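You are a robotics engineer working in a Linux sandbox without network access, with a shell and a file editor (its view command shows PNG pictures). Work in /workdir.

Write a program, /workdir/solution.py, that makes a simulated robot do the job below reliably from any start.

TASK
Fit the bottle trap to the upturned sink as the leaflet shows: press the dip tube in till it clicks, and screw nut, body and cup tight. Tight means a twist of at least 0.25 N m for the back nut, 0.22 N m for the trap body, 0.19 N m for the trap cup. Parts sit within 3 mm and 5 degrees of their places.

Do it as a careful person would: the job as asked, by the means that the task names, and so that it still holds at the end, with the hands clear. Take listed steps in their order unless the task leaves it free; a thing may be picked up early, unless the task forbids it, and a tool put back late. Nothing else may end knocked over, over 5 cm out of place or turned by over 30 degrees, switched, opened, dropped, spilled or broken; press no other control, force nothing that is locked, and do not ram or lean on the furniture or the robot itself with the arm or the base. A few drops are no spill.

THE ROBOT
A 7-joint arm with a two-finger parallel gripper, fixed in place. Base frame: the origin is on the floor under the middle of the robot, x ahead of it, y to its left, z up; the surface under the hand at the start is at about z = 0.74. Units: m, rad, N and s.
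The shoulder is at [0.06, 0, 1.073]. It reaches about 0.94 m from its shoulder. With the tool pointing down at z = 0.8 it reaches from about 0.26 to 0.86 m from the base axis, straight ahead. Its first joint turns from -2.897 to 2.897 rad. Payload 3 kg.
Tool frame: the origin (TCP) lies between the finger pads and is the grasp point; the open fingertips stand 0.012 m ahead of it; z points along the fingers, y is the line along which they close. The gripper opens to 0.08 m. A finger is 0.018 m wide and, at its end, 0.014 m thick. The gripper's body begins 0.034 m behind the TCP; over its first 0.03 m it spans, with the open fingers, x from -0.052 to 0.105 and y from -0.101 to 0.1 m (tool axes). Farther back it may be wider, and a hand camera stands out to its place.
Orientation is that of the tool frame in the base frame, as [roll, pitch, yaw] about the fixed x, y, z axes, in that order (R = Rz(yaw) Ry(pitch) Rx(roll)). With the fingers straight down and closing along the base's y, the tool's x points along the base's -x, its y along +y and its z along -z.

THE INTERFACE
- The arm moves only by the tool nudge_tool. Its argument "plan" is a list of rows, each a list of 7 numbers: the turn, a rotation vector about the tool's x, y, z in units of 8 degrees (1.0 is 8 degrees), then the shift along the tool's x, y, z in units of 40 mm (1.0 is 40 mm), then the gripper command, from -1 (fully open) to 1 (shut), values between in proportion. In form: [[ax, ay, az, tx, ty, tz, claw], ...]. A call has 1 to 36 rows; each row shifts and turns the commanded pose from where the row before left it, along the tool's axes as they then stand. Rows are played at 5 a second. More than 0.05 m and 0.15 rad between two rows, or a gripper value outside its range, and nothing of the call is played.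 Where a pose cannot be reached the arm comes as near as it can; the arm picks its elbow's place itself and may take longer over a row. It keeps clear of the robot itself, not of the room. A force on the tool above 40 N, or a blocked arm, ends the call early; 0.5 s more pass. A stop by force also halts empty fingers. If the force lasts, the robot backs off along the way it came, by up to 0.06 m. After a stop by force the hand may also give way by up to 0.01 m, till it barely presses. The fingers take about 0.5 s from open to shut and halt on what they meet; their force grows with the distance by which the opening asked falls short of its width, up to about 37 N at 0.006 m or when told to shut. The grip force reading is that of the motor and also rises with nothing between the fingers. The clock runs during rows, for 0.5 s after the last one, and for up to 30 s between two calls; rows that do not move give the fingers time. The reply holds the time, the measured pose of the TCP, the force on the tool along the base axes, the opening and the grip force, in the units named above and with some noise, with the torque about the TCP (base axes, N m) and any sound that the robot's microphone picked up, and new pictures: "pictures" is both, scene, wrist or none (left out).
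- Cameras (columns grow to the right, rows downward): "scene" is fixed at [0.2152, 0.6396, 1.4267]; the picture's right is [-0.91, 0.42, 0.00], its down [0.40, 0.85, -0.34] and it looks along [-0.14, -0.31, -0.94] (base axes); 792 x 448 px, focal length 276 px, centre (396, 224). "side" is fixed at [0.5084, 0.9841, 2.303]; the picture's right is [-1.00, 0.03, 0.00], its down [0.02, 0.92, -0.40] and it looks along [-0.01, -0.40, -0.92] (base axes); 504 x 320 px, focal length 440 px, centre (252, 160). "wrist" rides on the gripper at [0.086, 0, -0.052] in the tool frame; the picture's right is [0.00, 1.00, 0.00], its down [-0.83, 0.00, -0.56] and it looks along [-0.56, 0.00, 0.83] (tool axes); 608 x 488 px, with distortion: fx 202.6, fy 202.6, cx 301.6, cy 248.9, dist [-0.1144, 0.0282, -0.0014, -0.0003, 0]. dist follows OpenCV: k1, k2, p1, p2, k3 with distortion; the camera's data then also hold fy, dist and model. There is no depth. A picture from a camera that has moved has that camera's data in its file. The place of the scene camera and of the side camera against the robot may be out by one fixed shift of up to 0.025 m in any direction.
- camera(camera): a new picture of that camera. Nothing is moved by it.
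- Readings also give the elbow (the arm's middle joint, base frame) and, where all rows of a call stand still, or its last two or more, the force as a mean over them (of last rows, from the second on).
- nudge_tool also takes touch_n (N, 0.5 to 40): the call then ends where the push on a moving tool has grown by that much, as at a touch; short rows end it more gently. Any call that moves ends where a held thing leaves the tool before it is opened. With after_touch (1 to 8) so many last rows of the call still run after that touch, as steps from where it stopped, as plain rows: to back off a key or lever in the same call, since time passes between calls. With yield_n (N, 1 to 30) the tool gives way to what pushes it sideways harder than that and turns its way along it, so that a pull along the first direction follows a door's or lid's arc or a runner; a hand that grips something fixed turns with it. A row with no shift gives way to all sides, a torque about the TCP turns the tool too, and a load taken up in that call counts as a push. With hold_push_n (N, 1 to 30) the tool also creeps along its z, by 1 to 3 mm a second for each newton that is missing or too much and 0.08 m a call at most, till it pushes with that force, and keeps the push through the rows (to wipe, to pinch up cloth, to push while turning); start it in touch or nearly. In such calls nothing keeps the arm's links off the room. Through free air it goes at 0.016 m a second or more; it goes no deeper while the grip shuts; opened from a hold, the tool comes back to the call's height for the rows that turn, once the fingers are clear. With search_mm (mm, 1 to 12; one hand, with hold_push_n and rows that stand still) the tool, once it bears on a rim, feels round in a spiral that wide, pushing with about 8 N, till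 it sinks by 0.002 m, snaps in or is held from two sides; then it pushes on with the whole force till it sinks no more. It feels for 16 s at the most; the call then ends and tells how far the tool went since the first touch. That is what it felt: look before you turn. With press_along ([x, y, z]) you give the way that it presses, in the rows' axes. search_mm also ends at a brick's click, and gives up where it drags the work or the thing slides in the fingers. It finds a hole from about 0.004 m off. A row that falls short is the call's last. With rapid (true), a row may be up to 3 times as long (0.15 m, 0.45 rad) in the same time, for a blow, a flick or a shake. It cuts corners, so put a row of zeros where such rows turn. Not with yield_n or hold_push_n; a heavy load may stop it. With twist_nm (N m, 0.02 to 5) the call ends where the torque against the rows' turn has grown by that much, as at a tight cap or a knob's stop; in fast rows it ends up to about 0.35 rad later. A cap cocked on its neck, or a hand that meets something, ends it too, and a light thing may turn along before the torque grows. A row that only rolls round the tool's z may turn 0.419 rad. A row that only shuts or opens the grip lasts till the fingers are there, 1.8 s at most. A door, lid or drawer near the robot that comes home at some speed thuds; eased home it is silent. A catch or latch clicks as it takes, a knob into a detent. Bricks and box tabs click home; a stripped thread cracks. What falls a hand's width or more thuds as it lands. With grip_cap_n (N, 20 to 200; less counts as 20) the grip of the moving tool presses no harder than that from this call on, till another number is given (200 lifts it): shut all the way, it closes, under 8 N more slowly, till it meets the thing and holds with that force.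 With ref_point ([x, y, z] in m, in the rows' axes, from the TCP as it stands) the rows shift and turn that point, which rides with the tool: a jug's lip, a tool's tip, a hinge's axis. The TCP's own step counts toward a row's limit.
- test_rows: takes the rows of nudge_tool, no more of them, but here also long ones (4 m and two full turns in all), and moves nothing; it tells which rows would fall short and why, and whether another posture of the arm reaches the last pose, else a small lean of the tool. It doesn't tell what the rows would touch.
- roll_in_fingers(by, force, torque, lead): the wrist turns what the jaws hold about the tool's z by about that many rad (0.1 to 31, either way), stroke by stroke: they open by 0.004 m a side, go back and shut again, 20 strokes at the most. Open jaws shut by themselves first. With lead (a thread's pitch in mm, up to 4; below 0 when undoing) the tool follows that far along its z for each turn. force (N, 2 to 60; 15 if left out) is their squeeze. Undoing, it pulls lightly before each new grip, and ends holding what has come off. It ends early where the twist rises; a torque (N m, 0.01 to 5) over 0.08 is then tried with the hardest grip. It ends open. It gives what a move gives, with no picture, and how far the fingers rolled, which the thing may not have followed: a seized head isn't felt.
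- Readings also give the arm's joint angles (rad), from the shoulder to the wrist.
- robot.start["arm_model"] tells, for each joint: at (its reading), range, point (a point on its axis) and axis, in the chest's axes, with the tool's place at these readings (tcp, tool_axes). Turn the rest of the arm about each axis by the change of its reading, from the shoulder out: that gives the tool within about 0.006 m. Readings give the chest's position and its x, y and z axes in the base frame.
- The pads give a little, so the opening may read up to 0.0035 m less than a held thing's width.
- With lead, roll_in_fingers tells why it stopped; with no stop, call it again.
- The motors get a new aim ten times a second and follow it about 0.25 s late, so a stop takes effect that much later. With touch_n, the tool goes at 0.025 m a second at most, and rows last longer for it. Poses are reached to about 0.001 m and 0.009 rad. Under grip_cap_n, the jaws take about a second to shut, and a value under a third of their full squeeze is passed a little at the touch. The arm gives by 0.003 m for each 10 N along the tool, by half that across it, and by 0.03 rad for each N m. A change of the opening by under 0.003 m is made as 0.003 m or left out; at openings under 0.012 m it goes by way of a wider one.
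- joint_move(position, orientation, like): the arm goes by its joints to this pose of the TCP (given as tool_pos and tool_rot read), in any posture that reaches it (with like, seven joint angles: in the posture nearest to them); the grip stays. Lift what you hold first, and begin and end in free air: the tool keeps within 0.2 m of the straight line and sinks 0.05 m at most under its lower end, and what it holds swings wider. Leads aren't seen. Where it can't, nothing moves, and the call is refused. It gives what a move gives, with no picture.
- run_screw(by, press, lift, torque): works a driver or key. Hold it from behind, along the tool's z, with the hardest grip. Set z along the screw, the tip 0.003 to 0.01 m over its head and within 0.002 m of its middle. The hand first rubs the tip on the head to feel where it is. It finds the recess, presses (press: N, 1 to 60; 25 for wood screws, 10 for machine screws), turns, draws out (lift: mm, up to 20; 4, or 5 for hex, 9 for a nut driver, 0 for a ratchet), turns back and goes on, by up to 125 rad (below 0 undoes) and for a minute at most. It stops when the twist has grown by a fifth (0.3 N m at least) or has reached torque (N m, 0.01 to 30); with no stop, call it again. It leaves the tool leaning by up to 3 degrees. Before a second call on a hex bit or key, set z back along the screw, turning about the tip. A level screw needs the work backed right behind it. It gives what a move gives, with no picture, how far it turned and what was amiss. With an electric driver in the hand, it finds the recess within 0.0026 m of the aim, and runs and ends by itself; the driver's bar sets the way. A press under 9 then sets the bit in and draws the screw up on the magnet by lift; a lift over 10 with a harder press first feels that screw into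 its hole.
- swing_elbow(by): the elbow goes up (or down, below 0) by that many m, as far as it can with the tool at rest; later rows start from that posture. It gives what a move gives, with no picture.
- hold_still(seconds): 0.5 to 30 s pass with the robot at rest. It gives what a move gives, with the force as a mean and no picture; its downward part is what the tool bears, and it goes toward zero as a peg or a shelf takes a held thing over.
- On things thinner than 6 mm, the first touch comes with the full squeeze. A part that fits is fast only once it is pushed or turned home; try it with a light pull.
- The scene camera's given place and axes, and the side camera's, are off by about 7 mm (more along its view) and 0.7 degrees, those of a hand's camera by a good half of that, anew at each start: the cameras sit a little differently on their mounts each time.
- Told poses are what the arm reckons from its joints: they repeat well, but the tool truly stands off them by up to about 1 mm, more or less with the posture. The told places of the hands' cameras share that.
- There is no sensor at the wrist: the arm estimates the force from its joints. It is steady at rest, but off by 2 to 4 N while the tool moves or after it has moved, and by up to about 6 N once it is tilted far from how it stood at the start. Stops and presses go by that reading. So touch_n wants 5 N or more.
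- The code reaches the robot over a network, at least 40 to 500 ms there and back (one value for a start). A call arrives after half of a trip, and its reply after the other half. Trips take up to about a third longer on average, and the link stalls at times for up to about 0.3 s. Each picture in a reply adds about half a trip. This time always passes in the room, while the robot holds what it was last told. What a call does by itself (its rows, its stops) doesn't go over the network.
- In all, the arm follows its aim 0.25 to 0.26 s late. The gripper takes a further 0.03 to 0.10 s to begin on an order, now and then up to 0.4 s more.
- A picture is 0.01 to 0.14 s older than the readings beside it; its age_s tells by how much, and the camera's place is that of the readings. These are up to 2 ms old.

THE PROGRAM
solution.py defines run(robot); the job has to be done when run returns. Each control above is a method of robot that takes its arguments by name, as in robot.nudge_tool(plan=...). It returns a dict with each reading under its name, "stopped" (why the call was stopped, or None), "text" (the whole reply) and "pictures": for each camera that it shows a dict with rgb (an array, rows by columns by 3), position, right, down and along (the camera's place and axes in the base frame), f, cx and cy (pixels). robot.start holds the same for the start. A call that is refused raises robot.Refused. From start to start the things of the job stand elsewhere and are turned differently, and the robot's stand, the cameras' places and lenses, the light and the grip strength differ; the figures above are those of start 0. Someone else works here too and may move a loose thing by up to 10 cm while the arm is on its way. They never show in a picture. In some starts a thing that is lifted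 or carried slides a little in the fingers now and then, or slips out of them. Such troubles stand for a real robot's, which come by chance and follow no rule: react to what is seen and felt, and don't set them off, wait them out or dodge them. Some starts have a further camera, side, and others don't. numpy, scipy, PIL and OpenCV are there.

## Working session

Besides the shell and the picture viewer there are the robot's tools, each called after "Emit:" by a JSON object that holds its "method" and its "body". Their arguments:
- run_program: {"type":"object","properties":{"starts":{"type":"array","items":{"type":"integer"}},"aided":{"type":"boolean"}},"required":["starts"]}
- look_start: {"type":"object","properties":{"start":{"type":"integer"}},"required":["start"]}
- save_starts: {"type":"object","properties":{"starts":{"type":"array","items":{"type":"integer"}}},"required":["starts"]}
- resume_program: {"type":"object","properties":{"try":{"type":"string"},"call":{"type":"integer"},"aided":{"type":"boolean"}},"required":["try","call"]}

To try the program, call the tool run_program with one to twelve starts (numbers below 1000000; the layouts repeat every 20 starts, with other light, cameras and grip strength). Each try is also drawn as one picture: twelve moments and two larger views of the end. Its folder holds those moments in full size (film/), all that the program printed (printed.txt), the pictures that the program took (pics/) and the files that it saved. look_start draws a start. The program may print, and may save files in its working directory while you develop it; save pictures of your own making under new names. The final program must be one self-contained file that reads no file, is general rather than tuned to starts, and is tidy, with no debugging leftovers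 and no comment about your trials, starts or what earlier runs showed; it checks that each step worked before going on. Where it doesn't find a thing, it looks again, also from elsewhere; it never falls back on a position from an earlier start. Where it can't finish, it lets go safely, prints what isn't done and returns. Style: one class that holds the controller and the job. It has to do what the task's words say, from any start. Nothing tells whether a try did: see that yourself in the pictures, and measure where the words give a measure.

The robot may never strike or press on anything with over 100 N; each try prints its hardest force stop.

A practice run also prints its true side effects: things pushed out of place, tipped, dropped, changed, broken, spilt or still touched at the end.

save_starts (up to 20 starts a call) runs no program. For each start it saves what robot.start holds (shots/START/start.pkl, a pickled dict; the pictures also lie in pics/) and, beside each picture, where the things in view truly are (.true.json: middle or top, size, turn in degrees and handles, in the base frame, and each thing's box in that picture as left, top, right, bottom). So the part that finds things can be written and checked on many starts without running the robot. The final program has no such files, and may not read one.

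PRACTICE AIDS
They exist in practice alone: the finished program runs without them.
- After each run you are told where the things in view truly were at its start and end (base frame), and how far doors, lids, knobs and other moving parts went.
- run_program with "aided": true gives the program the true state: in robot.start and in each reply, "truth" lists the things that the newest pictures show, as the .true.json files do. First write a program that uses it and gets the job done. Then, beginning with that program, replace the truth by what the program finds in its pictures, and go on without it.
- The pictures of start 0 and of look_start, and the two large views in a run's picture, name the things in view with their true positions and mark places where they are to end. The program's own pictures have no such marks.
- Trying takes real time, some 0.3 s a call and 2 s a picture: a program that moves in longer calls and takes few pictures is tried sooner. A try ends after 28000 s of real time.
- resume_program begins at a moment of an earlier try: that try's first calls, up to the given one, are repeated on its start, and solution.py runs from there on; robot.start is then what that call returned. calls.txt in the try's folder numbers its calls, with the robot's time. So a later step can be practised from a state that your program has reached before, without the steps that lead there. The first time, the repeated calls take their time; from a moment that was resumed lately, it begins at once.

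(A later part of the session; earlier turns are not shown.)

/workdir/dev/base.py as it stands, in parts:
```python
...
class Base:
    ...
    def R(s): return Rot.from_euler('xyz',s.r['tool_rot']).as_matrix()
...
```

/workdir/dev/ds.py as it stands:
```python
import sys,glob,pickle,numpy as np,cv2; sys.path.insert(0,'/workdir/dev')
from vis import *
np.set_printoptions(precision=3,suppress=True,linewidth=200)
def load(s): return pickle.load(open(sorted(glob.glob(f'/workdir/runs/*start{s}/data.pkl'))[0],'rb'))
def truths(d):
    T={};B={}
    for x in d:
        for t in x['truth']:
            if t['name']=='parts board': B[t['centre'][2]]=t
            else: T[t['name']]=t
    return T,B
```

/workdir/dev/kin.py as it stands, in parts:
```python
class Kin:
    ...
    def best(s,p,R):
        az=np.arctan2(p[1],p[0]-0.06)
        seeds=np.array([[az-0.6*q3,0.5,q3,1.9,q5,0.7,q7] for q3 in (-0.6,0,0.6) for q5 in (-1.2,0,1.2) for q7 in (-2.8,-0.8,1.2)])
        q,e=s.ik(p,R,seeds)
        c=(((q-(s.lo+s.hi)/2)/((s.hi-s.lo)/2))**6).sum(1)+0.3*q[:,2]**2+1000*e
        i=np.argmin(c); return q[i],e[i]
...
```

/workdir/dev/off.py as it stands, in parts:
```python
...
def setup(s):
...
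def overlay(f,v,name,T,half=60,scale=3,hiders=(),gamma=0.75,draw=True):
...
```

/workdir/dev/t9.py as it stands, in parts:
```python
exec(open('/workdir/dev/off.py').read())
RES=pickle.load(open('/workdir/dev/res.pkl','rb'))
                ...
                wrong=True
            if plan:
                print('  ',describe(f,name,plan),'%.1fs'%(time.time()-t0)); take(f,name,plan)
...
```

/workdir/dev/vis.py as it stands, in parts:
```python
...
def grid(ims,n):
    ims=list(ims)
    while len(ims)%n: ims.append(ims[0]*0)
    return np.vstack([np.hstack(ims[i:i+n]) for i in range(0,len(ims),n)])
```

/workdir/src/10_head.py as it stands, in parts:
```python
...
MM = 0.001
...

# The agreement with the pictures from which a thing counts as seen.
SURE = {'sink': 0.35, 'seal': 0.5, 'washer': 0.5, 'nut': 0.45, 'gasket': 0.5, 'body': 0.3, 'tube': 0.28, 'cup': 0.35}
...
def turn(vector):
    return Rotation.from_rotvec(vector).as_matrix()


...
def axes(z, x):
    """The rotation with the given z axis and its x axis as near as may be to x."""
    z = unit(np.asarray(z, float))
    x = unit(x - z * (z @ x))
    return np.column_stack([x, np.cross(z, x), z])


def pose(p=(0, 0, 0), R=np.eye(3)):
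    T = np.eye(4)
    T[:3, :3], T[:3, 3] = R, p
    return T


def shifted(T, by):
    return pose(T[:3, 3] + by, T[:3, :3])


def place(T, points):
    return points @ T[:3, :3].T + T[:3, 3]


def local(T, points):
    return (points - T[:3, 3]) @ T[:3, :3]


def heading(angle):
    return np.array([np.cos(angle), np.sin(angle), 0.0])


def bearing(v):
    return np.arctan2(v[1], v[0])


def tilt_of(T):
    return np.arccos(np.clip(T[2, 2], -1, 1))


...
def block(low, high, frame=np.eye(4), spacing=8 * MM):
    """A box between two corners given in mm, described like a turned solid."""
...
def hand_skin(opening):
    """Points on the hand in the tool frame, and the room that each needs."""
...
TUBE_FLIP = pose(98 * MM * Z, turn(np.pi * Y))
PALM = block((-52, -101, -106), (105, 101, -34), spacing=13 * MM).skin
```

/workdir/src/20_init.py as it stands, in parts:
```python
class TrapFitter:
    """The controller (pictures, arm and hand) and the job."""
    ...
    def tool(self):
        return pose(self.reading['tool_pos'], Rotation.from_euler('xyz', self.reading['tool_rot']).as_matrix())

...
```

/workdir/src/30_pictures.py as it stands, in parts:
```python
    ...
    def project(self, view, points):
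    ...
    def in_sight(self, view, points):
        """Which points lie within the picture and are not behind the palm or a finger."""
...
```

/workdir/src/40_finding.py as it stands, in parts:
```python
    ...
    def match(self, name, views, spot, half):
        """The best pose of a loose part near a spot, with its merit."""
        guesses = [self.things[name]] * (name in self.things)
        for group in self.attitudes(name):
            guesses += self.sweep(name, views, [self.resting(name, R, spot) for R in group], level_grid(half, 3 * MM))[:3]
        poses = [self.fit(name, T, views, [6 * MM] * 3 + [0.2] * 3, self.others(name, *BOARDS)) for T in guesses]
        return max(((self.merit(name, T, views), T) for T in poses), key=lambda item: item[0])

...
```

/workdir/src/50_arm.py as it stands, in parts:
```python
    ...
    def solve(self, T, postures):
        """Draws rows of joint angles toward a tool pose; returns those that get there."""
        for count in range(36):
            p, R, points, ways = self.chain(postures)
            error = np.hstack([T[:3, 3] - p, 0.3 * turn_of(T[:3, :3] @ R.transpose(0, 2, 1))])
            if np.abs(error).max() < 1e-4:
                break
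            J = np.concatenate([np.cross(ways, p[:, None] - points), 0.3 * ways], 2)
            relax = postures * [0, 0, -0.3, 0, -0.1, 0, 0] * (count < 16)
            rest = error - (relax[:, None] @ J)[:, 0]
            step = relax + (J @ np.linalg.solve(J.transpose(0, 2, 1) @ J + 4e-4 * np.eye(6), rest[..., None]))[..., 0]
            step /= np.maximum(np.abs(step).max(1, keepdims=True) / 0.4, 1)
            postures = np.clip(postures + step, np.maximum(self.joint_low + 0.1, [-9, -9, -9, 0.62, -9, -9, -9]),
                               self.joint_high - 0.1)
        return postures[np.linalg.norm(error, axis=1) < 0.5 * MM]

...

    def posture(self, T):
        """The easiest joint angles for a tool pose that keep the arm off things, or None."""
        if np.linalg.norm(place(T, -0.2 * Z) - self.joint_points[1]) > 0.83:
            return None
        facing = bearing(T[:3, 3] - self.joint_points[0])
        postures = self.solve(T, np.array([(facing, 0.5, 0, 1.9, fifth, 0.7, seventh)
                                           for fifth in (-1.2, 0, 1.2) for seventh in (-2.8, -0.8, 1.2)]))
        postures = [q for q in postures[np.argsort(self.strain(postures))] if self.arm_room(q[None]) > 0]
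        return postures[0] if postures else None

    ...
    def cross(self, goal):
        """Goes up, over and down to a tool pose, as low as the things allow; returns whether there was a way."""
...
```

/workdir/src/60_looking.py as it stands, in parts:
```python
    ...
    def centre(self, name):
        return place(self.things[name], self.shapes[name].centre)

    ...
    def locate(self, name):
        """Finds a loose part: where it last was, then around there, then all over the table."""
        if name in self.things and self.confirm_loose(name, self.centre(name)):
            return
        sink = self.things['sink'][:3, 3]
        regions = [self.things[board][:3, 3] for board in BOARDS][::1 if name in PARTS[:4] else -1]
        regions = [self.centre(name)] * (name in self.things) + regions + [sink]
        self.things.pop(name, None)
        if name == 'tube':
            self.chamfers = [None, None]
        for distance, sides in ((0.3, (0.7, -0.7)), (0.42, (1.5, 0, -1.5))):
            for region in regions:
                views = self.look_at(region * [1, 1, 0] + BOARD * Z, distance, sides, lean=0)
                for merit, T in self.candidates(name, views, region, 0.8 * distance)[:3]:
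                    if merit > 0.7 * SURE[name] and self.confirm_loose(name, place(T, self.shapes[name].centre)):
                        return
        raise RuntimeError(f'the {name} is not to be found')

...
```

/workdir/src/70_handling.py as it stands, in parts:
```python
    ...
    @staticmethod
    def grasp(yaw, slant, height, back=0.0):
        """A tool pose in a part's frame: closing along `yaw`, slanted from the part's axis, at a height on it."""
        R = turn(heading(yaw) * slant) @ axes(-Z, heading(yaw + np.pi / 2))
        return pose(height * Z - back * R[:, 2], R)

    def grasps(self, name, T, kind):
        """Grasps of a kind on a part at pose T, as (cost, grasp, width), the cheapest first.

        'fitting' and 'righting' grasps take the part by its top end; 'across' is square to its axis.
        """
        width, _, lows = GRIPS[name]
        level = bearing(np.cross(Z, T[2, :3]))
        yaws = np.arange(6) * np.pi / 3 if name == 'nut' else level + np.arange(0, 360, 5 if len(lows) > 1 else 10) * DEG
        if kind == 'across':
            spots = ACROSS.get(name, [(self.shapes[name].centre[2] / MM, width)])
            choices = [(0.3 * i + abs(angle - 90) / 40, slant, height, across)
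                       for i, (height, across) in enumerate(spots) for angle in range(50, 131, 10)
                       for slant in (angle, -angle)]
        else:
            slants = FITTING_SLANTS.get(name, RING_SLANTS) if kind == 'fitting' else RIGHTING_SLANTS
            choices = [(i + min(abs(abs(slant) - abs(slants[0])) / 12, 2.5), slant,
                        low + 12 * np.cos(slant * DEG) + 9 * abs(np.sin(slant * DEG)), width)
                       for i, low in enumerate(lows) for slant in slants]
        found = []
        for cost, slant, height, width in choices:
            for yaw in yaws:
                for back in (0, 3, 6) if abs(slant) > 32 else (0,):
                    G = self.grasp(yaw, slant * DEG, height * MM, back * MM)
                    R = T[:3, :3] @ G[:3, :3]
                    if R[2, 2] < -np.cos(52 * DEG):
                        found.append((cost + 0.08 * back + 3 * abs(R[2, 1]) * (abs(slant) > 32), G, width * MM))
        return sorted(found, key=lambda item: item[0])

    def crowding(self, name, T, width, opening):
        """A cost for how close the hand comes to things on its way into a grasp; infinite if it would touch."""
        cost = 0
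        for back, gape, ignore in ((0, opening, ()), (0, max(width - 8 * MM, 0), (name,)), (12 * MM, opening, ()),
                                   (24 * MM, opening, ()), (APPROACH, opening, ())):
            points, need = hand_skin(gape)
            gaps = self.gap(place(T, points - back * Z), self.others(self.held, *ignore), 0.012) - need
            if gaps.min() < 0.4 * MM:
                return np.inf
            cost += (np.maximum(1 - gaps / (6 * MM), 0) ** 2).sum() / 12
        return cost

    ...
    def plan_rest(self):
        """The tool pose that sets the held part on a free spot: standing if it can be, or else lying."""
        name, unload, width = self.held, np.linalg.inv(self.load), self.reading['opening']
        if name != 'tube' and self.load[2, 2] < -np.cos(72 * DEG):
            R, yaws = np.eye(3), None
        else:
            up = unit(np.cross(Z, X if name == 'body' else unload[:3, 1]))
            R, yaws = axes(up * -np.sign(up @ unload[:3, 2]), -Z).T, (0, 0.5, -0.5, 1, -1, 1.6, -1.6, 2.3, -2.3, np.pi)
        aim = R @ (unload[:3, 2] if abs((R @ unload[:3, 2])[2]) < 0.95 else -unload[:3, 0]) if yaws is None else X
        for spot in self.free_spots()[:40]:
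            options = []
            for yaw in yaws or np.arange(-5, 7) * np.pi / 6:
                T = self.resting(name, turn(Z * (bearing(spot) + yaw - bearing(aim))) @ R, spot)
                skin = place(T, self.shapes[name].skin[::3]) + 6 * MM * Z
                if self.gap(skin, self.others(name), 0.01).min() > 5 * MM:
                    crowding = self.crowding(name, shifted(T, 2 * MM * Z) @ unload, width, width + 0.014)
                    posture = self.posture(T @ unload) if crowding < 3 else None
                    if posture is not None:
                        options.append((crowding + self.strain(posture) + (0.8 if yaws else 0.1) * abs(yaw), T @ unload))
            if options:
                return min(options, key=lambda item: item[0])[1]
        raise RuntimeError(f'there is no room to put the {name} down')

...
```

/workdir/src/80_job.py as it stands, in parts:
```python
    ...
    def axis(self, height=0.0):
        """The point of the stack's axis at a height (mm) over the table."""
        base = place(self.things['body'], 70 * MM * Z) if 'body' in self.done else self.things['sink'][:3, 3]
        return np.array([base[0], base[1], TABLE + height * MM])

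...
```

View /workdir/dev/a.png

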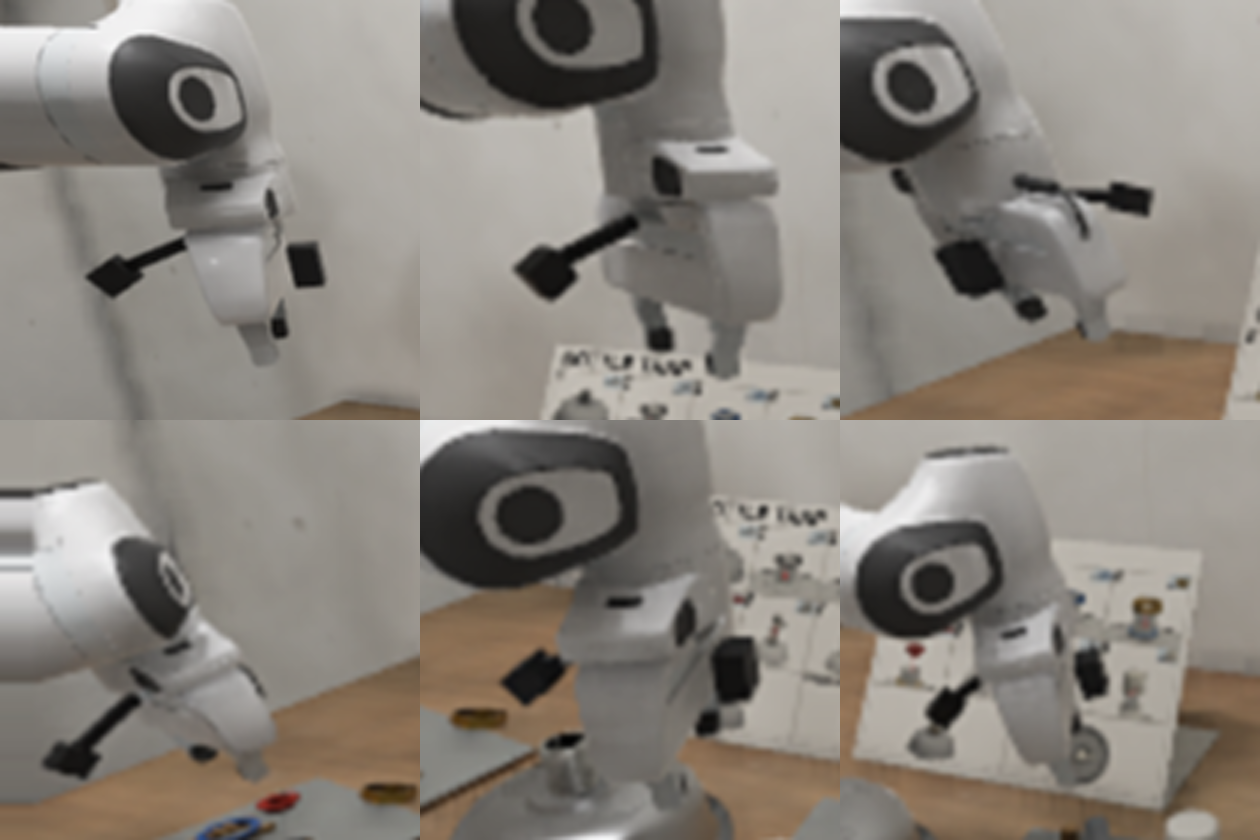

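```bash
cd /workdir; cat > dev/ed.py <<'EOF'
def sub(path,a,b,cnt=1):
    path='/workdir/'+path
    s=open(path).read(); assert a in s,(path,a); open(path,'w').write(s.replace(a,b,cnt))
def swap(path,start,end,new):
    path='/workdir/'+path
    s=open(path).read(); a=s.index(start); b=s.index(end,a+1) if end else len(s); open(path,'w').write(s[:a]+new+s[b:])
EOF
python - <<'EOF'
import sys; sys.path.insert(0,'dev')
from ed import *
sub('src/10_head.py',"PALM = block((-52, -101, -106), (105, 101, -34), spacing=13 * MM).skin",
'''PALM = np.concatenate([block(low, high, spacing=11 * MM).skin for low, high in (
    ((-23, -102, -54), (23, 102, -34)), ((-33, -104, -125), (33, 104, -54)), ((-53, -25, -100), (-33, 25, -44)),
    ((64, -23, -85), (106, 23, -34)), ((33, -12, -110), (64, 12, -60)))])''')
sub('src/50_arm.py',"for count in range(36):","for count in range(44):")
sub('src/50_arm.py',"(count < 16)","(count < 14)")
import pickle,numpy as np
exec(open('dev/off.py').read())
for s in range(20):
    st=pickle.load(open(f'/workdir/shots/{s}/start.pkl','rb')); f=TrapFitter(SimpleNamespace(start=st)); print(s,f.mount[:3,3]*1000,f.mount[:3,2],st['pictures']['wrist']['f'],f.joint_points[1],len(PALM))
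EOF
sed -i 's/^          if plan:$/          if plan and f.held:/' dev/t9.py
(python dev/t9.py 20 21 22 23 24 25 26 27 28 29 > /tmp/a.txt 2>&1 &  python dev/t9.py 30 31 32 33 34 35 36 37 38 39 > /tmp/b.txt 2>&1; wait); cat /tmp/a.txt /tmp/b.txt | grep -E "start|tube|ERR|NO|unreach" | cut -c1-90
```

```text
0 [ 85.6   -0.43 -52.5 ] [-0.56 -0.    0.83] 202.6 [0.06 0.   1.07] 1238
1 [ 86.7   -0.98 -52.3 ] [-0.56  0.    0.83] 202.6 [0.06 0.   1.07] 1238
2 [ 85.5    0.22 -52.4 ] [-0.56 -0.    0.83] 202.6 [0.06 0.   1.07] 1238
3 [ 86.7   -1.13 -52.3 ] [-0.56  0.    0.83] 202.6 [0.06 0.   1.07] 1238
4 [ 86.2    0.72 -52.1 ] [-0.56  0.    0.83] 202.6 [0.06 0.   1.07] 1238
5 [ 86.4   -1.22 -52.3 ] [-0.56 -0.    0.83] 202.6 [0.06 0.   1.07] 1238
6 [ 87.1   -0.48 -52.  ] [-0.56 -0.    0.83] 202.6 [0.06 0.   1.07] 1238
7 [ 87.1    0.81 -52.2 ] [-0.56 -0.    0.83] 202.6 [0.06 0.   1.07] 1238
8 [ 87.1   -0.37 -52.2 ] [-0.56  0.    0.83] 202.6 [0.06 0.   1.07] 1238
9 [ 84.     0.02 -50.87] [-0.56 -0.    0.83] 202.6 [0.06 0.   1.07] 1238
10 [ 86.6   -0.72 -52.3 ] [-0.56 -0.    0.83] 202.6 [0.06 0.   1.07] 1238
11 [ 86.7    1.32 -52.5 ] [-0.56 -0.    0.83] 202.6 [0.06 0.   1.07] 1238
12 [ 85.7   -1.06 -52.2 ] [-0.56 -0.    0.83] 202.6 [ 0.06 -0.    1.07] 1238
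13 [ 85.     0.25 -52.17] [-0.56  0.    0.83] 202.6 [0.06 0.   1.07] 1238
14 [ 85.8    0.72 -52.4 ] [-0.56 -0.    0.83] 202.6 [0.06 0.   1.07] 1238
15 [ 87.76   0.53 -52.46] [-0.56 -0.    0.83] 202.6 [0.06 0.   1.07] 1238
16 [ 87.4  -1.  -52.3] [-0.56 -0.    0.83] 202.6 [0.06 0.   1.07] 1238
17 [ 85.2   -0.03 -52.2 ] [-0.56  0.    0.83] 202.6 [0.06 0.   1.07] 1238
18 [ 85.7    0.51 -52.2 ] [-0.56  0.    0.83] 202.6 [0.06 0.   1.07] 1238
19 [ 85.4   -0.23 -52.3 ] [-0.56 -0.    0.83] 202.6 [0.06 0.   1.07] 1238
== start 20
   tube: NONE
   flipped tube: NONE
   relocate tube: cost 2.5 slant 120 h 48 op 42 tooltilt 39 ytilt 10 r 0.92 5.4s
     put tube at r 0.66 tilt 90 tooltilt 30
   tube: cost 1.3 slant -63 h 91 op 42 tooltilt 27 ytilt 0 r 0.62 5.9s
     put tube at r 0.65 tilt 90 tooltilt 27
   tube: cost 1.3 slant -63 h 91 op 42 tooltilt 27 ytilt -0 r 0.60 6.4s
== start 21
   tube: NONE
   flipped tube: cost 1.3 slant -63 h 91 op 42 tooltilt 27 ytilt -0 r 0.57
   tube: cost 1.3 slant -63 h 91 op 42 tooltilt 27 ytilt -0 r 0.57 0.4s
     put tube at r 0.57 tilt 90 tooltilt 27
   tube: cost 1.6 slant -63 h 91 op 42 tooltilt 27 ytilt -0 r 0.53 0.8s
== start 22
   tube: cost 2.0 slant -63 h 91 op 42 tooltilt 28 ytilt 0 r 0.59
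   flipped tube: cost 1.2 slant -63 h 91 op 42 tooltilt 26 ytilt 0 r 0.59
   tube: cost 1.2 slant -63 h 91 op 42 tooltilt 26 ytilt 0 r 0.59 0.3s
     put tube at r 0.61 tilt 90 tooltilt 27
   tube: cost 1.4 slant -63 h 91 op 42 tooltilt 27 ytilt -0 r 0.57 0.7s
== start 23
   tube: cost 1.5 slant -63 h 91 op 42 tooltilt 28 ytilt -0 r 0.64
   flipped tube: cost 0.8 slant -63 h 91 op 42 tooltilt 26 ytilt -0 r 0.71
   tube: cost 0.8 slant -63 h 91 op 42 tooltilt 26 ytilt -0 r 0.71 0.2s
     put tube at r 0.66 tilt 90 tooltilt 27
   tube: cost 1.2 slant -63 h 91 op 42 tooltilt 27 ytilt -0 r 0.62 0.6s
== start 24
   tube: NONE
   flipped tube: NONE
   relocate tube: cost 1.4 slant -70 h 51 op 42 tooltilt 20 ytilt 0 r 0.66 1.4s
     put tube at r 0.59 tilt 90 tooltilt 20
   tube: cost 1.6 slant -68 h 90 op 42 tooltilt 22 ytilt 0 r 0.55 1.8s
     put tube at r 0.55 tilt 90 tooltilt 22
   tube: cost 1.6 slant -63 h 91 op 42 tooltilt 27 ytilt -0 r 0.51 2.3s
== start 25
   tube: cost 2.3 slant -73 h 89 op 42 tooltilt 19 ytilt -10 r 0.79
   flipped tube: cost 2.7 slant -53 h 93 op 42 tooltilt 37 ytilt -0 r 0.72
   tube: cost 2.3 slant -73 h 89 op 42 tooltilt 19 ytilt -10 r 0.79 0.6s
     put tube at r 0.65 tilt 90 tooltilt 17
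   tube: cost 1.3 slant -63 h 91 op 42 tooltilt 27 ytilt -0 r 0.61 1.0s
== start 26
   tube: NONE
   flipped tube: NONE
   relocate tube: NONE 6.0s
== start 27
   tube: cost 0.2 slant -63 h 88 op 42 tooltilt 28 ytilt 0 r 0.81
   flipped tube: cost 0.7 slant -63 h 91 op 42 tooltilt 26 ytilt -0 r 0.80
   tube: cost 0.2 slant -63 h 88 op 42 tooltilt 28 ytilt 0 r 0.81 0.1s
   ERR tube there is no room to put the tube down
== start 28
   tube: NONE
   flipped tube: cost 1.2 slant -63 h 91 op 42 tooltilt 27 ytilt -0 r 0.60
   tube: cost 1.2 slant -63 h 91 op 42 tooltilt 27 ytilt -0 r 0.60 0.4s
     put tube at r 0.61 tilt 90 tooltilt 27
   tube: cost 1.4 slant -63 h 91 op 42 tooltilt 27 ytilt -0 r 0.56 0.9s
== start 29
   tube: NONE
   flipped tube: cost 0.8 slant -63 h 91 op 42 tooltilt 25 ytilt -0 r 0.65
   tube: cost 0.8 slant -63 h 91 op 42 tooltilt 25 ytilt -0 r 0.65 0.3s
     put tube at r 0.65 tilt 90 tooltilt 27
   tube: cost 1.2 slant -63 h 91 op 42 tooltilt 27 ytilt -0 r 0.61 0.8s
== start 30
   tube: NONE
   flipped tube: cost 1.2 slant -63 h 91 op 42 tooltilt 27 ytilt 0 r 0.63
   tube: cost 1.2 slant -63 h 91 op 42 tooltilt 27 ytilt 0 r 0.63 0.4s
     put tube at r 0.64 tilt 90 tooltilt 27
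   tube: cost 1.3 slant -63 h 91 op 42 tooltilt 27 ytilt -0 r 0.60 0.8s
== start 31
   tube: cost 0.4 slant -63 h 88 op 42 tooltilt 27 ytilt -0 r 0.77
   flipped tube: cost 2.9 slant -53 h 93 op 42 tooltilt 37 ytilt 0 r 0.77
   tube: cost 0.4 slant -63 h 88 op 42 tooltilt 27 ytilt -0 r 0.77 0.3s
   ERR tube there is no room to put the tube down
== start 32
   tube: NONE
   flipped tube: NONE
   relocate tube: NONE 4.7s
== start 33
   tube: cost 1.0 slant -63 h 91 op 42 tooltilt 27 ytilt -0 r 0.65
   flipped tube: cost 1.5 slant -63 h 91 op 42 tooltilt 27 ytilt 0 r 0.57
   tube: cost 1.0 slant -63 h 91 op 42 tooltilt 27 ytilt -0 r 0.65 0.2s
     put tube at r 0.65 tilt 90 tooltilt 27
   tube: cost 1.2 slant -63 h 91 op 42 tooltilt 27 ytilt -0 r 0.61 0.6s
== start 34
   tube: NONE
   flipped tube: NONE
   relocate tube: NONE 4.7s
== start 35
   tube: cost 1.7 slant -68 h 90 op 42 tooltilt 23 ytilt -0 r 0.75
   flipped tube: cost 2.7 slant -73 h 89 op 42 tooltilt 16 ytilt -0 r 0.68
   tube: cost 1.7 slant -68 h 90 op 42 tooltilt 23 ytilt -0 r 0.75 0.4s
     put tube at r 0.63 tilt 90 tooltilt 22
   tube: cost 1.5 slant -73 h 89 op 42 tooltilt 17 ytilt -0 r 0.63 0.8s
== start 36
   tube: cost 1.5 slant -63 h 91 op 42 tooltilt 28 ytilt -0 r 0.71
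   flipped tube: cost 1.2 slant -63 h 91 op 42 tooltilt 26 ytilt -0 r 0.63
   tube: cost 1.2 slant -63 h 91 op 42 tooltilt 26 ytilt -0 r 0.63 0.2s
     put tube at r 0.66 tilt 90 tooltilt 27
   tube: cost 1.2 slant -63 h 91 op 42 tooltilt 27 ytilt -0 r 0.62 0.8s
== start 37
   tube: NONE
   flipped tube: cost 1.1 slant -63 h 90 op 42 tooltilt 29 ytilt 10 r 0.64
   tube: cost 1.1 slant -63 h 90 op 42 tooltilt 29 ytilt 10 r 0.64 0.4s
     put tube at r 0.59 tilt 90 tooltilt 27
   tube: cost 1.5 slant -63 h 91 op 42 tooltilt 27 ytilt -0 r 0.55 0.9s
== start 38
   tube: NONE
   flipped tube: cost 0.6 slant -63 h 91 op 42 tooltilt 26 ytilt -0 r 0.70
   tube: cost 0.6 slant -63 h 91 op 42 tooltilt 26 ytilt -0 r 0.70 0.4s
     put tube at r 0.62 tilt 90 tooltilt 27
   tube: cost 1.4 slant -63 h 91 op 42 tooltilt 27 ytilt 0 r 0.58 0.7s
== start 39
   tube: cost 1.9 slant -63 h 91 op 42 tooltilt 28 ytilt -0 r 0.70
   flipped tube: cost 1.1 slant -63 h 91 op 42 tooltilt 26 ytilt -0 r 0.71
   tube: cost 1.1 slant -63 h 91 op 42 tooltilt 26 ytilt -0 r 0.71 0.3s
     put tube at r 0.65 tilt 90 tooltilt 27
   tube: cost 1.3 slant -63 h 91 op 42 tooltilt 27 ytilt -0 r 0.60 0.7s
```

```bash
cd /workdir; cat > dev/t10.py <<'EOF'
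exec(open('/workdir/dev/off.py').read())
RES=pickle.load(open('/workdir/dev/res.pkl','rb')); ims=[]
for s in (26,32,34,20):
    f,V,d=setup(s); r=RES[s]; f.mount=r['mount']
    T,B=truths(d); t=T['leaflet']
    f.things={k:r[k] for k in ('sink',)+BOARDS+('tube','cup')}; f.things['leaflet']=pose([*t['centre'][:2],TABLE],turn(Z*t['yaw']*DEG))
    c=f.centre('tube'); print(s,'r',np.hypot(*c[:2]),'axis rel. radial',(bearing(r['tube'][:3,2])-bearing(c))/DEG,'tilt',tilt_of(r['tube'])/DEG,c)
    n=[0,0,0]
    for cost,G,w in f.grasps('tube',r['tube'],'across')[::3]:
        ok=f.crowding('tube',r['tube']@G,w,w+0.009)<np.inf; n[0]+=1; n[1]+=ok
        if ok and n[1]<400: n[2]+= f.posture(r['tube']@G) is not None
    print(n)
    vs=[v for k in V for v in V[k]]
    v=min(vs,key=lambda v:np.linalg.norm(f.project(v,c)-[300,200])+1500*np.linalg.norm(v.tool[:3,3]-c))
    ims.append(overlay(f,v,'tube',r['tube'],half=150,scale=1.5))
cv2.imwrite('dev/a.png',grid(ims,4))
EOF
python dev/t10.py
```

```text
26 r 0.9229332720325761 axis rel. radial 111.83144150962745 tilt 88.79942083714583 [0.88 0.26 0.76]
[830, np.int64(86), 0]
32 r 0.9057249467446669 axis rel. radial -42.8642983797429 tilt 90.12515583394597 [0.86 0.29 0.75]
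[830, np.int64(17), 0]
34 r 0.817234294131533 axis rel. radial -45.16005197579255 tilt 90.4511013376247 [ 0.63 -0.52  0.75]
[830, 0, 0]
20 r 0.9168031701796655 axis rel. radial 33.995825458701034 tilt 81.77598263248622 [0.9  0.2  0.76]
[830, np.int64(186), 0]
```

View /workdir/dev/a.png

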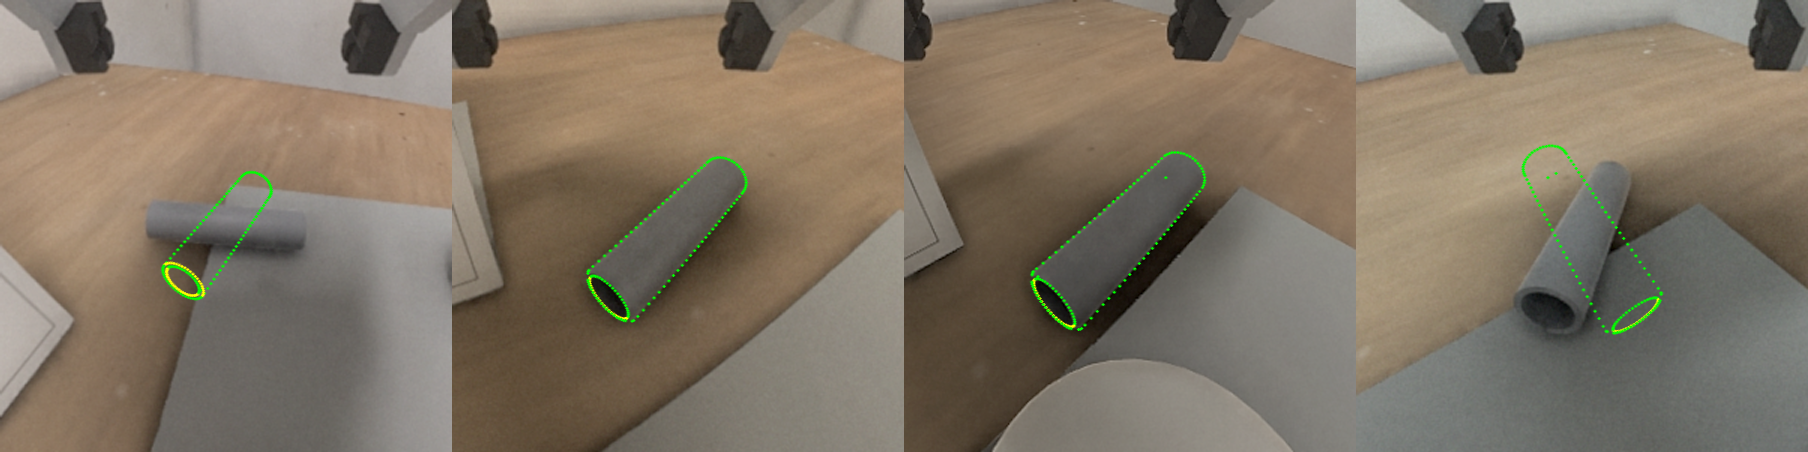

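```bash
cd /workdir; cat > dev/t11.py <<'EOF'
exec(open('/workdir/dev/off.py').read())
RES=pickle.load(open('/workdir/dev/res.pkl','rb')); ims=[]
for s in range(20,40):
    f,V,d=setup(s); r=RES[s]; f.mount=r['mount']
    f.things={k:r[k] for k in ('sink',)+BOARDS+('body','cup')}
    c=np.array(r['tube_t']['centre'])
    vs=sorted([v for k in V for v in V[k] if f.in_sight(v,c[None])[0]],key=lambda v:np.linalg.norm((v.tool@f.mount)[:3,3]-c))[:3]
    m,T=f.match('tube',vs,c,12*MM); r['tube']=T; f.things['tube']=T
    print(s,'%.2f'%m,(f.centre('tube')-c)*1000,'r %.3f'%np.hypot(*c[:2]),'rel %.0f'%((bearing(T[:3,2])-bearing(c))/DEG%180),'tilt %.0f'%(tilt_of(T)/DEG))
    ims.append(overlay(f,vs[0],'tube',T,half=100,scale=1.5))
cv2.imwrite('dev/a.png',grid(ims,5)); pickle.dump(RES,open('/workdir/dev/res.pkl','wb'))
EOF
python dev/t11.py
```

```text
Traceback (most recent call last):
  File "/workdir/dev/t11.py", line 8, in <module>
    m,T=f.match('tube',vs,c,12*MM); r['tube']=T; f.things['tube']=T
        ~~~~~~~^^^^^^^^^^^^^^^^^^^
  File "<string>", line 586, in match
KeyError: 'tube'
```

View /workdir/dev/a.png

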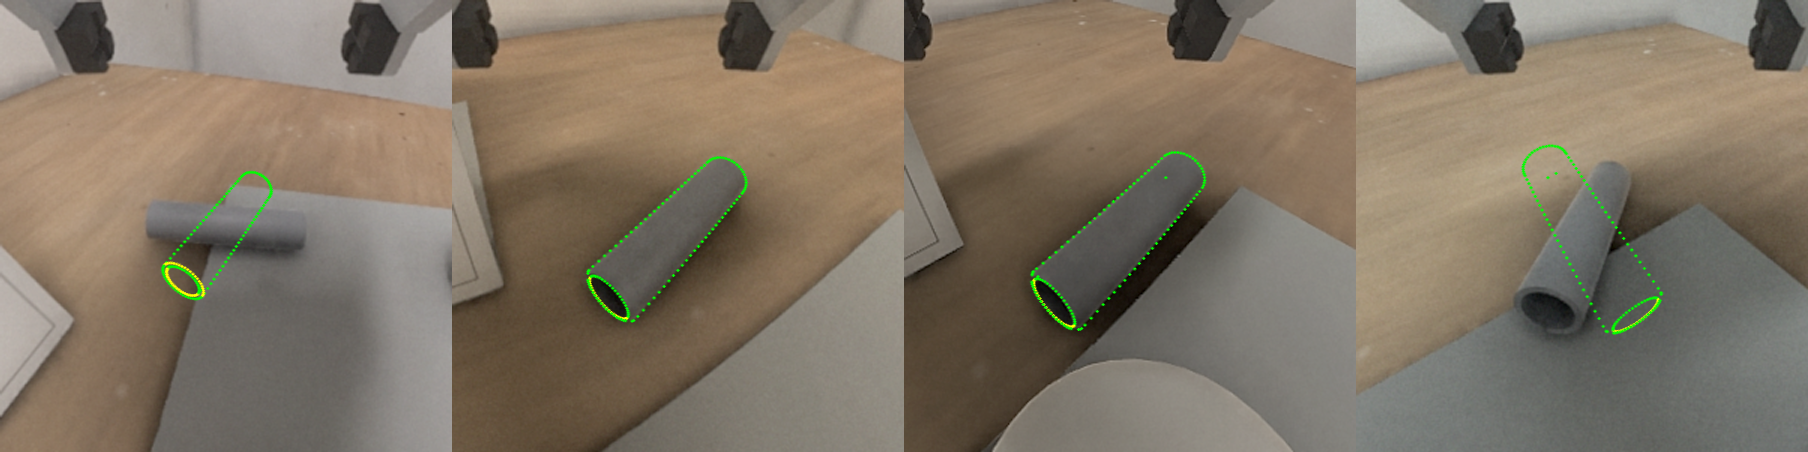

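```bash
cd /workdir; python - <<'EOF'
import sys; sys.path.insert(0,'dev')
from ed import *
sub('src/40_finding.py',"guesses = [self.things[name]] * (name in self.things)","guesses = [self.things[name]] if name in self.things else []")
sub('src/60_looking.py',"""        regions = [self.centre(name)] * (name in self.things) + regions + [sink]
        self.things.pop(name, None)
""","""        regions.append(sink)
        if name in self.things:
            regions.insert(0, self.centre(name))
            del self.things[name]
""")
EOF
python dev/t11.py
```

```text
20 0.78 [-0.7  -1.54 -0.32] r 0.918 rel 173 tilt 101
21 0.72 [ 0.9  -1.83 -0.95] r 0.602 rel 137 tilt 90
22 0.60 [ 0.49  0.52 -0.61] r 0.591 rel 88 tilt 91
23 0.46 [-0.1  -2.13 -1.21] r 0.674 rel 31 tilt 90
24 0.59 [ 0.18  0.88 -0.77] r 0.656 rel 58 tilt 90
25 0.85 [-0.6   0.6  -0.64] r 0.759 rel 29 tilt 90
26 0.76 [-1.01  0.22 -0.7 ] r 0.924 rel 44 tilt 90
27 0.71 [0.85 1.47 0.04] r 0.803 rel 94 tilt 92
28 0.75 [-1.2  -0.73 -0.26] r 0.646 rel 169 tilt 90
29 0.78 [ 0.88 -1.45 -0.56] r 0.694 rel 156 tilt 90
30 0.66 [-0.21  0.61 -0.25] r 0.617 rel 106 tilt 91
31 0.66 [ 1.29 -0.33 -0.09] r 0.771 rel 91 tilt 91
32 0.84 [ 0.22 -0.57 -0.64] r 0.906 rel 137 tilt 90
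33 0.75 [ 0.59  1.13 -0.27] r 0.612 rel 169 tilt 90
34 0.87 [ 0.34 -1.25 -0.05] r 0.816 rel 135 tilt 91
35 0.73 [-1.45 -0.09 -1.  ] r 0.720 rel 31 tilt 91
36 0.73 [-0.62  0.53 -1.87] r 0.672 rel 2 tilt 90
37 0.75 [-1.57 -0.07  1.03] r 0.677 rel 172 tilt 91
38 0.76 [-0.99 -0.04 -0.28] r 0.698 rel 90 tilt 91
39 0.58 [ 0.58  0.33 -0.12] r 0.700 rel 84 tilt 91
```

View /workdir/dev/a.png

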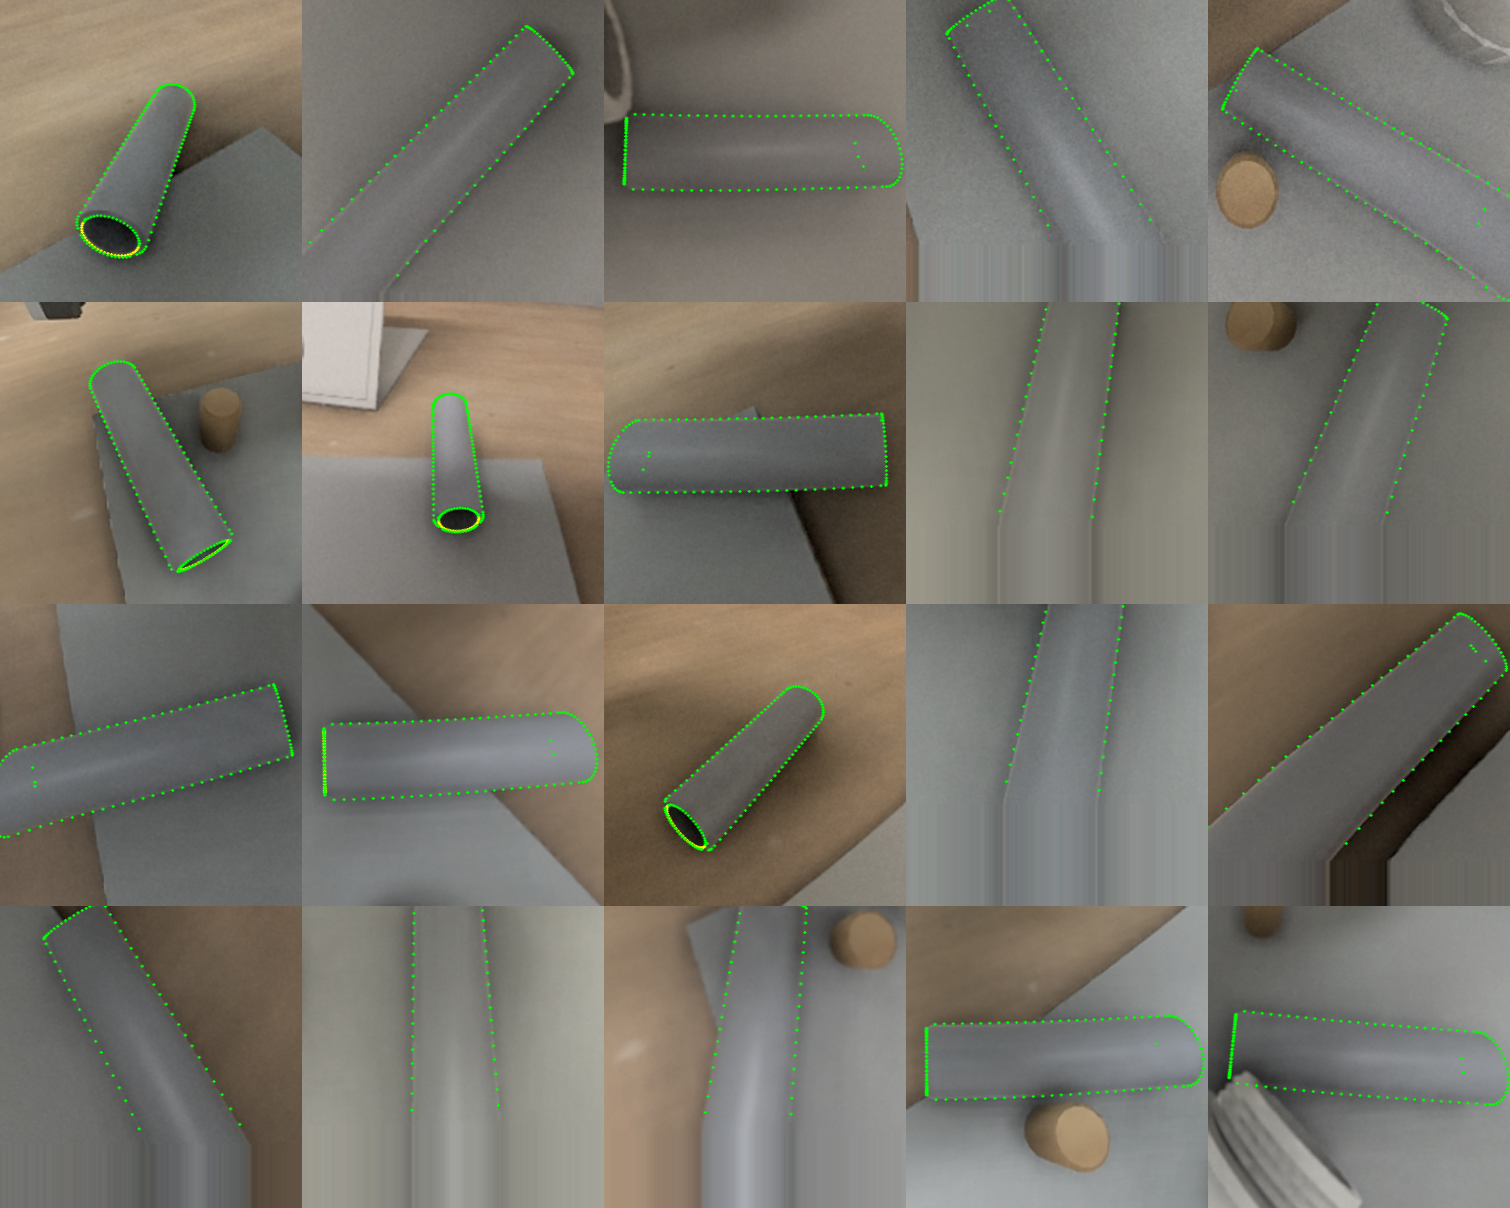

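```bash
cd /workdir; python - <<'EOF'
import sys; sys.path.insert(0,'dev')
from ed import *
swap('src/70_handling.py',"    def grasps(self","    def crowding(",'''    def grasps(self, name, T, kind):
        """Grasps of a kind on a part at pose T, as (cost, grasp, width), the cheapest first.

        'fitting' and 'righting' grasps take the part by its top end; 'across' is square to its axis.
        """
        width, _, lows = GRIPS[name]
        level = bearing(np.cross(Z, T[2, :3]))
        yaws = np.arange(6) * np.pi / 3 if name == 'nut' else level + np.arange(72) * 5 * DEG
        if kind == 'across':
            spots = ACROSS.get(name, [(self.shapes[name].centre[2] / MM, width)])
            choices = [(0.3 * i + abs(angle - 90) / 40, slant, height, across)
                       for i, (height, across) in enumerate(spots) for angle in range(50, 131, 10)
                       for slant in (angle, -angle)]
        else:
            slants = FITTING_SLANTS.get(name, RING_SLANTS) if kind == 'fitting' else RIGHTING_SLANTS
            choices = [(i + min(abs(abs(slant) - abs(slants[0])) / 12, 2.5), slant,
                        low + 12 * np.cos(slant * DEG) + 9 * abs(np.sin(slant * DEG)), width)
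                       for i, low in enumerate(lows) for slant in slants]
        found = []
        for cost, slant, height, width in choices:
            backs = (0,) if abs(slant) < 32 else (3, 6, 8.5) if name == 'tube' else (0, 3, 6)
            for yaw in yaws:
                G = self.grasp(yaw, slant * DEG, height * MM)
                tool = T @ G
                if tool[2, 2] < -np.cos(52 * DEG) and self.within_reach(tool):
                    askew = 3 * abs(tool[2, 1]) * (len(backs) > 1)
                    found += [(cost + 0.012 * back ** 2 + askew, G @ pose(-back * MM * Z), width * MM) for back in backs]
        return sorted(found, key=lambda item: item[0])

''')
sub('src/70_handling.py','''    def grasp(yaw, slant, height, back=0.0):''','''    def grasp(yaw, slant, height):''')
sub('src/70_handling.py','''        R = turn(heading(yaw) * slant) @ axes(-Z, heading(yaw + np.pi / 2))
        return pose(height * Z - back * R[:, 2], R)''','''        return pose(height * Z, turn(heading(yaw) * slant) @ axes(-Z, heading(yaw + np.pi / 2)))''')
sub('src/70_handling.py',"shifted(T, 2 * MM * Z) @ unload","shifted(T, 4 * MM * Z) @ unload")
sub('src/50_arm.py','''    def posture(self, T):
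        """The easiest joint angles for a tool pose that keep the arm off things, or None."""
        if np.linalg.norm(place(T, -0.2 * Z) - self.joint_points[1]) > 0.83:
''','''    def within_reach(self, T):
        return np.linalg.norm(place(T, -0.21 * Z) - self.joint_points[1]) < 0.81

    def posture(self, T):
        """The easiest joint angles for a tool pose that keep the arm off things, or None."""
        if not self.within_reach(T):
''')
EOF
cat > dev/t10.py <<'EOF'
exec(open('/workdir/dev/off.py').read())
RES=pickle.load(open('/workdir/dev/res.pkl','rb')); ims=[]
for s in (26,32,34,20):
    st=pickle.load(open(f'/workdir/shots/{s%20}/start.pkl','rb')); f=TrapFitter(SimpleNamespace(start=st)); r=RES[s]
    T,B=truths(load(s)); t=T['leaflet']
    f.things={k:r[k] for k in ('sink',)+BOARDS+('tube','cup')}; f.things['leaflet']=pose([*t['centre'][:2],TABLE],turn(Z*t['yaw']*DEG))
    for kind in ('fitting','across'):
        n=[0,0,0,0]; t0=time.time(); best=None
        for cost,G,w in f.grasps('tube',r['tube'],kind):
            c=f.crowding('tube',r['tube']@G,w,w+0.009); ok=c<np.inf; n[0]+=1; n[1]+=int(ok)
            if ok and n[1]<300:
                q=f.posture(r['tube']@G); n[2]+= q is not None
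                if q is not None and (best is None or cost+c<best[0]): best=(round(cost+c,2),round(c,2),q,G[:3,3]*1000,(r['tube']@G)[2,:3])
        print(s,kind,n,best,time.time()-t0)
print(f.joint_points, f.tool_zero[:3,3])
EOF
python dev/t10.py
```

```text
26 fitting [0, 0, 0, 0] None 0.01835942268371582
26 across [1224, 63, 10, 0] (np.float64(2.11), np.float64(0.19), array([0.23, 1.35, 0.03, 0.76, 0.53, 0.73, 1.98]), array([-0.17,  7.36, 27.75]), array([ 0.5 ,  0.  , -0.87])) 1.7953245639801025
32 fitting [0, 0, 0, 0] None 0.019066572189331055
32 across [1446, 2, 0, 0] None 1.121251106262207
34 fitting [15, 0, 0, 0] None 0.025324583053588867
34 across [2832, 2, 0, 0] None 2.051388740539551
20 fitting [0, 0, 0, 0] None 0.017006397247314453
20 across [1044, 117, 89, 0] (np.float64(1.71), np.float64(0.2), array([ 0.2 ,  1.34,  0.08,  0.71, -0.12,  0.94, -2.96]), array([-0.2 ,  2.81, 12.97]), array([ 0.15, -0.  , -0.99])) 2.2738659381866455
[[ 0.06  0.    1.07]
 [ 0.06  0.    1.07]
 [ 0.04 -0.05  1.38]
 [ 0.07  0.03  1.4 ]
 [ 0.17  0.37  1.23]
 [ 0.17  0.37  1.23]
 [ 0.19  0.45  1.13]] [0.19 0.45 1.03]
```

```bash
cd /workdir; cat > /tmp/dbg.py <<'EOF'
exec(open('/workdir/dev/off.py').read())
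RES=pickle.load(open('/workdir/dev/res.pkl','rb')); ims=[]
from collections import Counter
for s in (32,34):
    st=pickle.load(open(f'/workdir/shots/{s%20}/start.pkl','rb')); f=TrapFitter(SimpleNamespace(start=st)); r=RES[s]
    T,B=truths(load(s)); t=T['leaflet']
    f.things={k:r[k] for k in ('sink',)+BOARDS+('tube','cup')}; f.things['leaflet']=pose([*t['centre'][:2],TABLE],turn(Z*t['yaw']*DEG))
    print(local(r['peg board'],place(r['tube'],np.array([[0,0,0],[0,0,.098]])))*1000,local(f.things['leaflet'],place(r['tube'],np.array([[0,0,0],[0,0,.098]])))*1000,local(r['peg board'],f.centre('cup'))*1000)
    res=[]
    for cost,G,w in f.grasps('tube',r['tube'],'across'):
        pts,need=hand_skin(w+0.009); P=place(r['tube']@G,pts)
        g={n:(f.gap(P,[n],0.012,floor=-1)-need).min() for n in f.things if n not in('ring board','sink')}; g['table']=(P[:,2]-TABLE-need).min()
        res.append((min(g.values()),cost,G,g))
    res.sort(key=lambda x:-x[0])
    for m,c,G,g in res[:8]: print(round(c,1),G[:3,3]*1000,(r['tube']@G)[2,:3],{k:round(float(v)*1000,1) for k,v in g.items()},f.posture(r['tube']@G))
    im=np.full((700,700,3),255,'uint8'); c=f.centre('tube')
    for n in f.things:
        for p in place(f.things[n],f.shapes[n].skin): cv2.circle(im,(int(350-(p[1]-c[1])*1000),int(350-(p[0]-c[0])*1000)),1,(int(min(255,(p[2]-TABLE)*1500)),100,0),-1)
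    cv2.line(im,(350,350),(int(350+c[1]*1000),int(350+c[0]*1000)),(0,0,255)); ims.append(im)
cv2.imwrite('dev/a.png',np.hstack(ims))
EOF
python /tmp/dbg.py
```

```text
[[-31.16 185.44  11.47]
 [ 62.57 214.04  11.26]] [[ 248.24 -122.21   11.46]
 [ 339.25  -85.85   11.26]] [82.42 -2.2  38.9 ]
1.6 [-1.92  8.15 47.52] [ 0.17 -0.17 -0.97] {'peg board': 16.0, 'tube': 4.5, 'cup': 1741.0, 'leaflet': 4.6, 'table': 1.0} None
1.6 [-1.92  8.15 47.52] [-0.17  0.17 -0.97] {'peg board': 15.7, 'tube': 4.5, 'cup': 1741.0, 'leaflet': 4.6, 'table': 1.0} None
1.8 [-0.81  5.58 63.95] [-0.34  0.09 -0.94] {'peg board': 1.6, 'tube': 4.5, 'cup': 1739.9, 'leaflet': 0.2, 'table': -0.1} None
1.8 [-0.81  5.58 63.95] [ 0.34 -0.09 -0.94] {'peg board': 17.1, 'tube': 4.5, 'cup': 1739.9, 'leaflet': 0.2, 'table': -0.1} None
1.9 [-2.66  8.07 32.  ] [ 0.    0.26 -0.97] {'peg board': 11.0, 'tube': 4.5, 'cup': 1739.8, 'leaflet': 4.7, 'table': -0.2} None
1.9 [-2.66  8.07 32.  ] [-0.   -0.26 -0.97] {'peg board': 11.0, 'tube': 4.5, 'cup': 1739.8, 'leaflet': 4.7, 'table': -0.2} None
2.5 [-1.83  7.78 63.09] [ 0.33 -0.17 -0.93] {'peg board': 10.3, 'tube': 4.5, 'cup': 1739.6, 'leaflet': 5.6, 'table': -0.4} None
2.5 [-1.83  7.78 63.09] [-0.33  0.17 -0.93] {'peg board': 1.1, 'tube': 4.5, 'cup': 1739.6, 'leaflet': 5.6, 'table': -0.4} None
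[[ 15.66 164.83  12.47]
 [113.41 171.83  11.44]] [[ 225.52 -141.32   12.47]
 [ 322.74 -129.03   11.44]] [-11.88 111.33  38.89]
1.4 [ 2.59  8.1  49.  ] [ 0.01 -0.17 -0.98] {'peg board': 0.7, 'tube': 4.5, 'cup': 6.5, 'leaflet': 14.8, 'table': 2.9} None
1.4 [ 2.59  8.1  49.  ] [-0.01  0.17 -0.98] {'peg board': 0.7, 'tube': 4.5, 'cup': 1742.9, 'leaflet': 14.8, 'table': 2.9} None
2.8 [ 2.55  7.97 82.52] [-0.16 -0.17 -0.97] {'peg board': -0.4, 'tube': 4.5, 'cup': 3.0, 'leaflet': 27.5, 'table': 1.3} None
2.8 [ 2.55  7.97 82.52] [ 0.16  0.17 -0.97] {'peg board': -0.4, 'tube': 4.5, 'cup': 1741.3, 'leaflet': 27.5, 'table': 1.3} None
2.2 [ 2.55  7.97 64.52] [-0.16 -0.17 -0.97] {'peg board': -0.8, 'tube': 4.5, 'cup': 3.3, 'leaflet': 9.7, 'table': 1.5} [-0.66  1.26 -0.1   0.86 -0.17  1.04  0.87]
2.2 [ 2.55  7.97 64.52] [ 0.16  0.17 -0.97] {'peg board': -0.8, 'tube': 4.5, 'cup': 1741.5, 'leaflet': 9.7, 'table': 1.5} [-0.69  1.25 -0.02  0.86 -0.25  1.04 -2.25]
2.5 [ 3.23  7.72 64.52] [ 0.16  0.26 -0.95] {'peg board': 1.4, 'tube': 4.5, 'cup': 1738.9, 'leaflet': 9.8, 'table': -1.1} None
2.5 [ 3.23  7.72 64.52] [-0.16 -0.26 -0.95] {'peg board': 1.4, 'tube': 4.5, 'cup': 6.0, 'leaflet': 9.8, 'table': -1.1} None
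```

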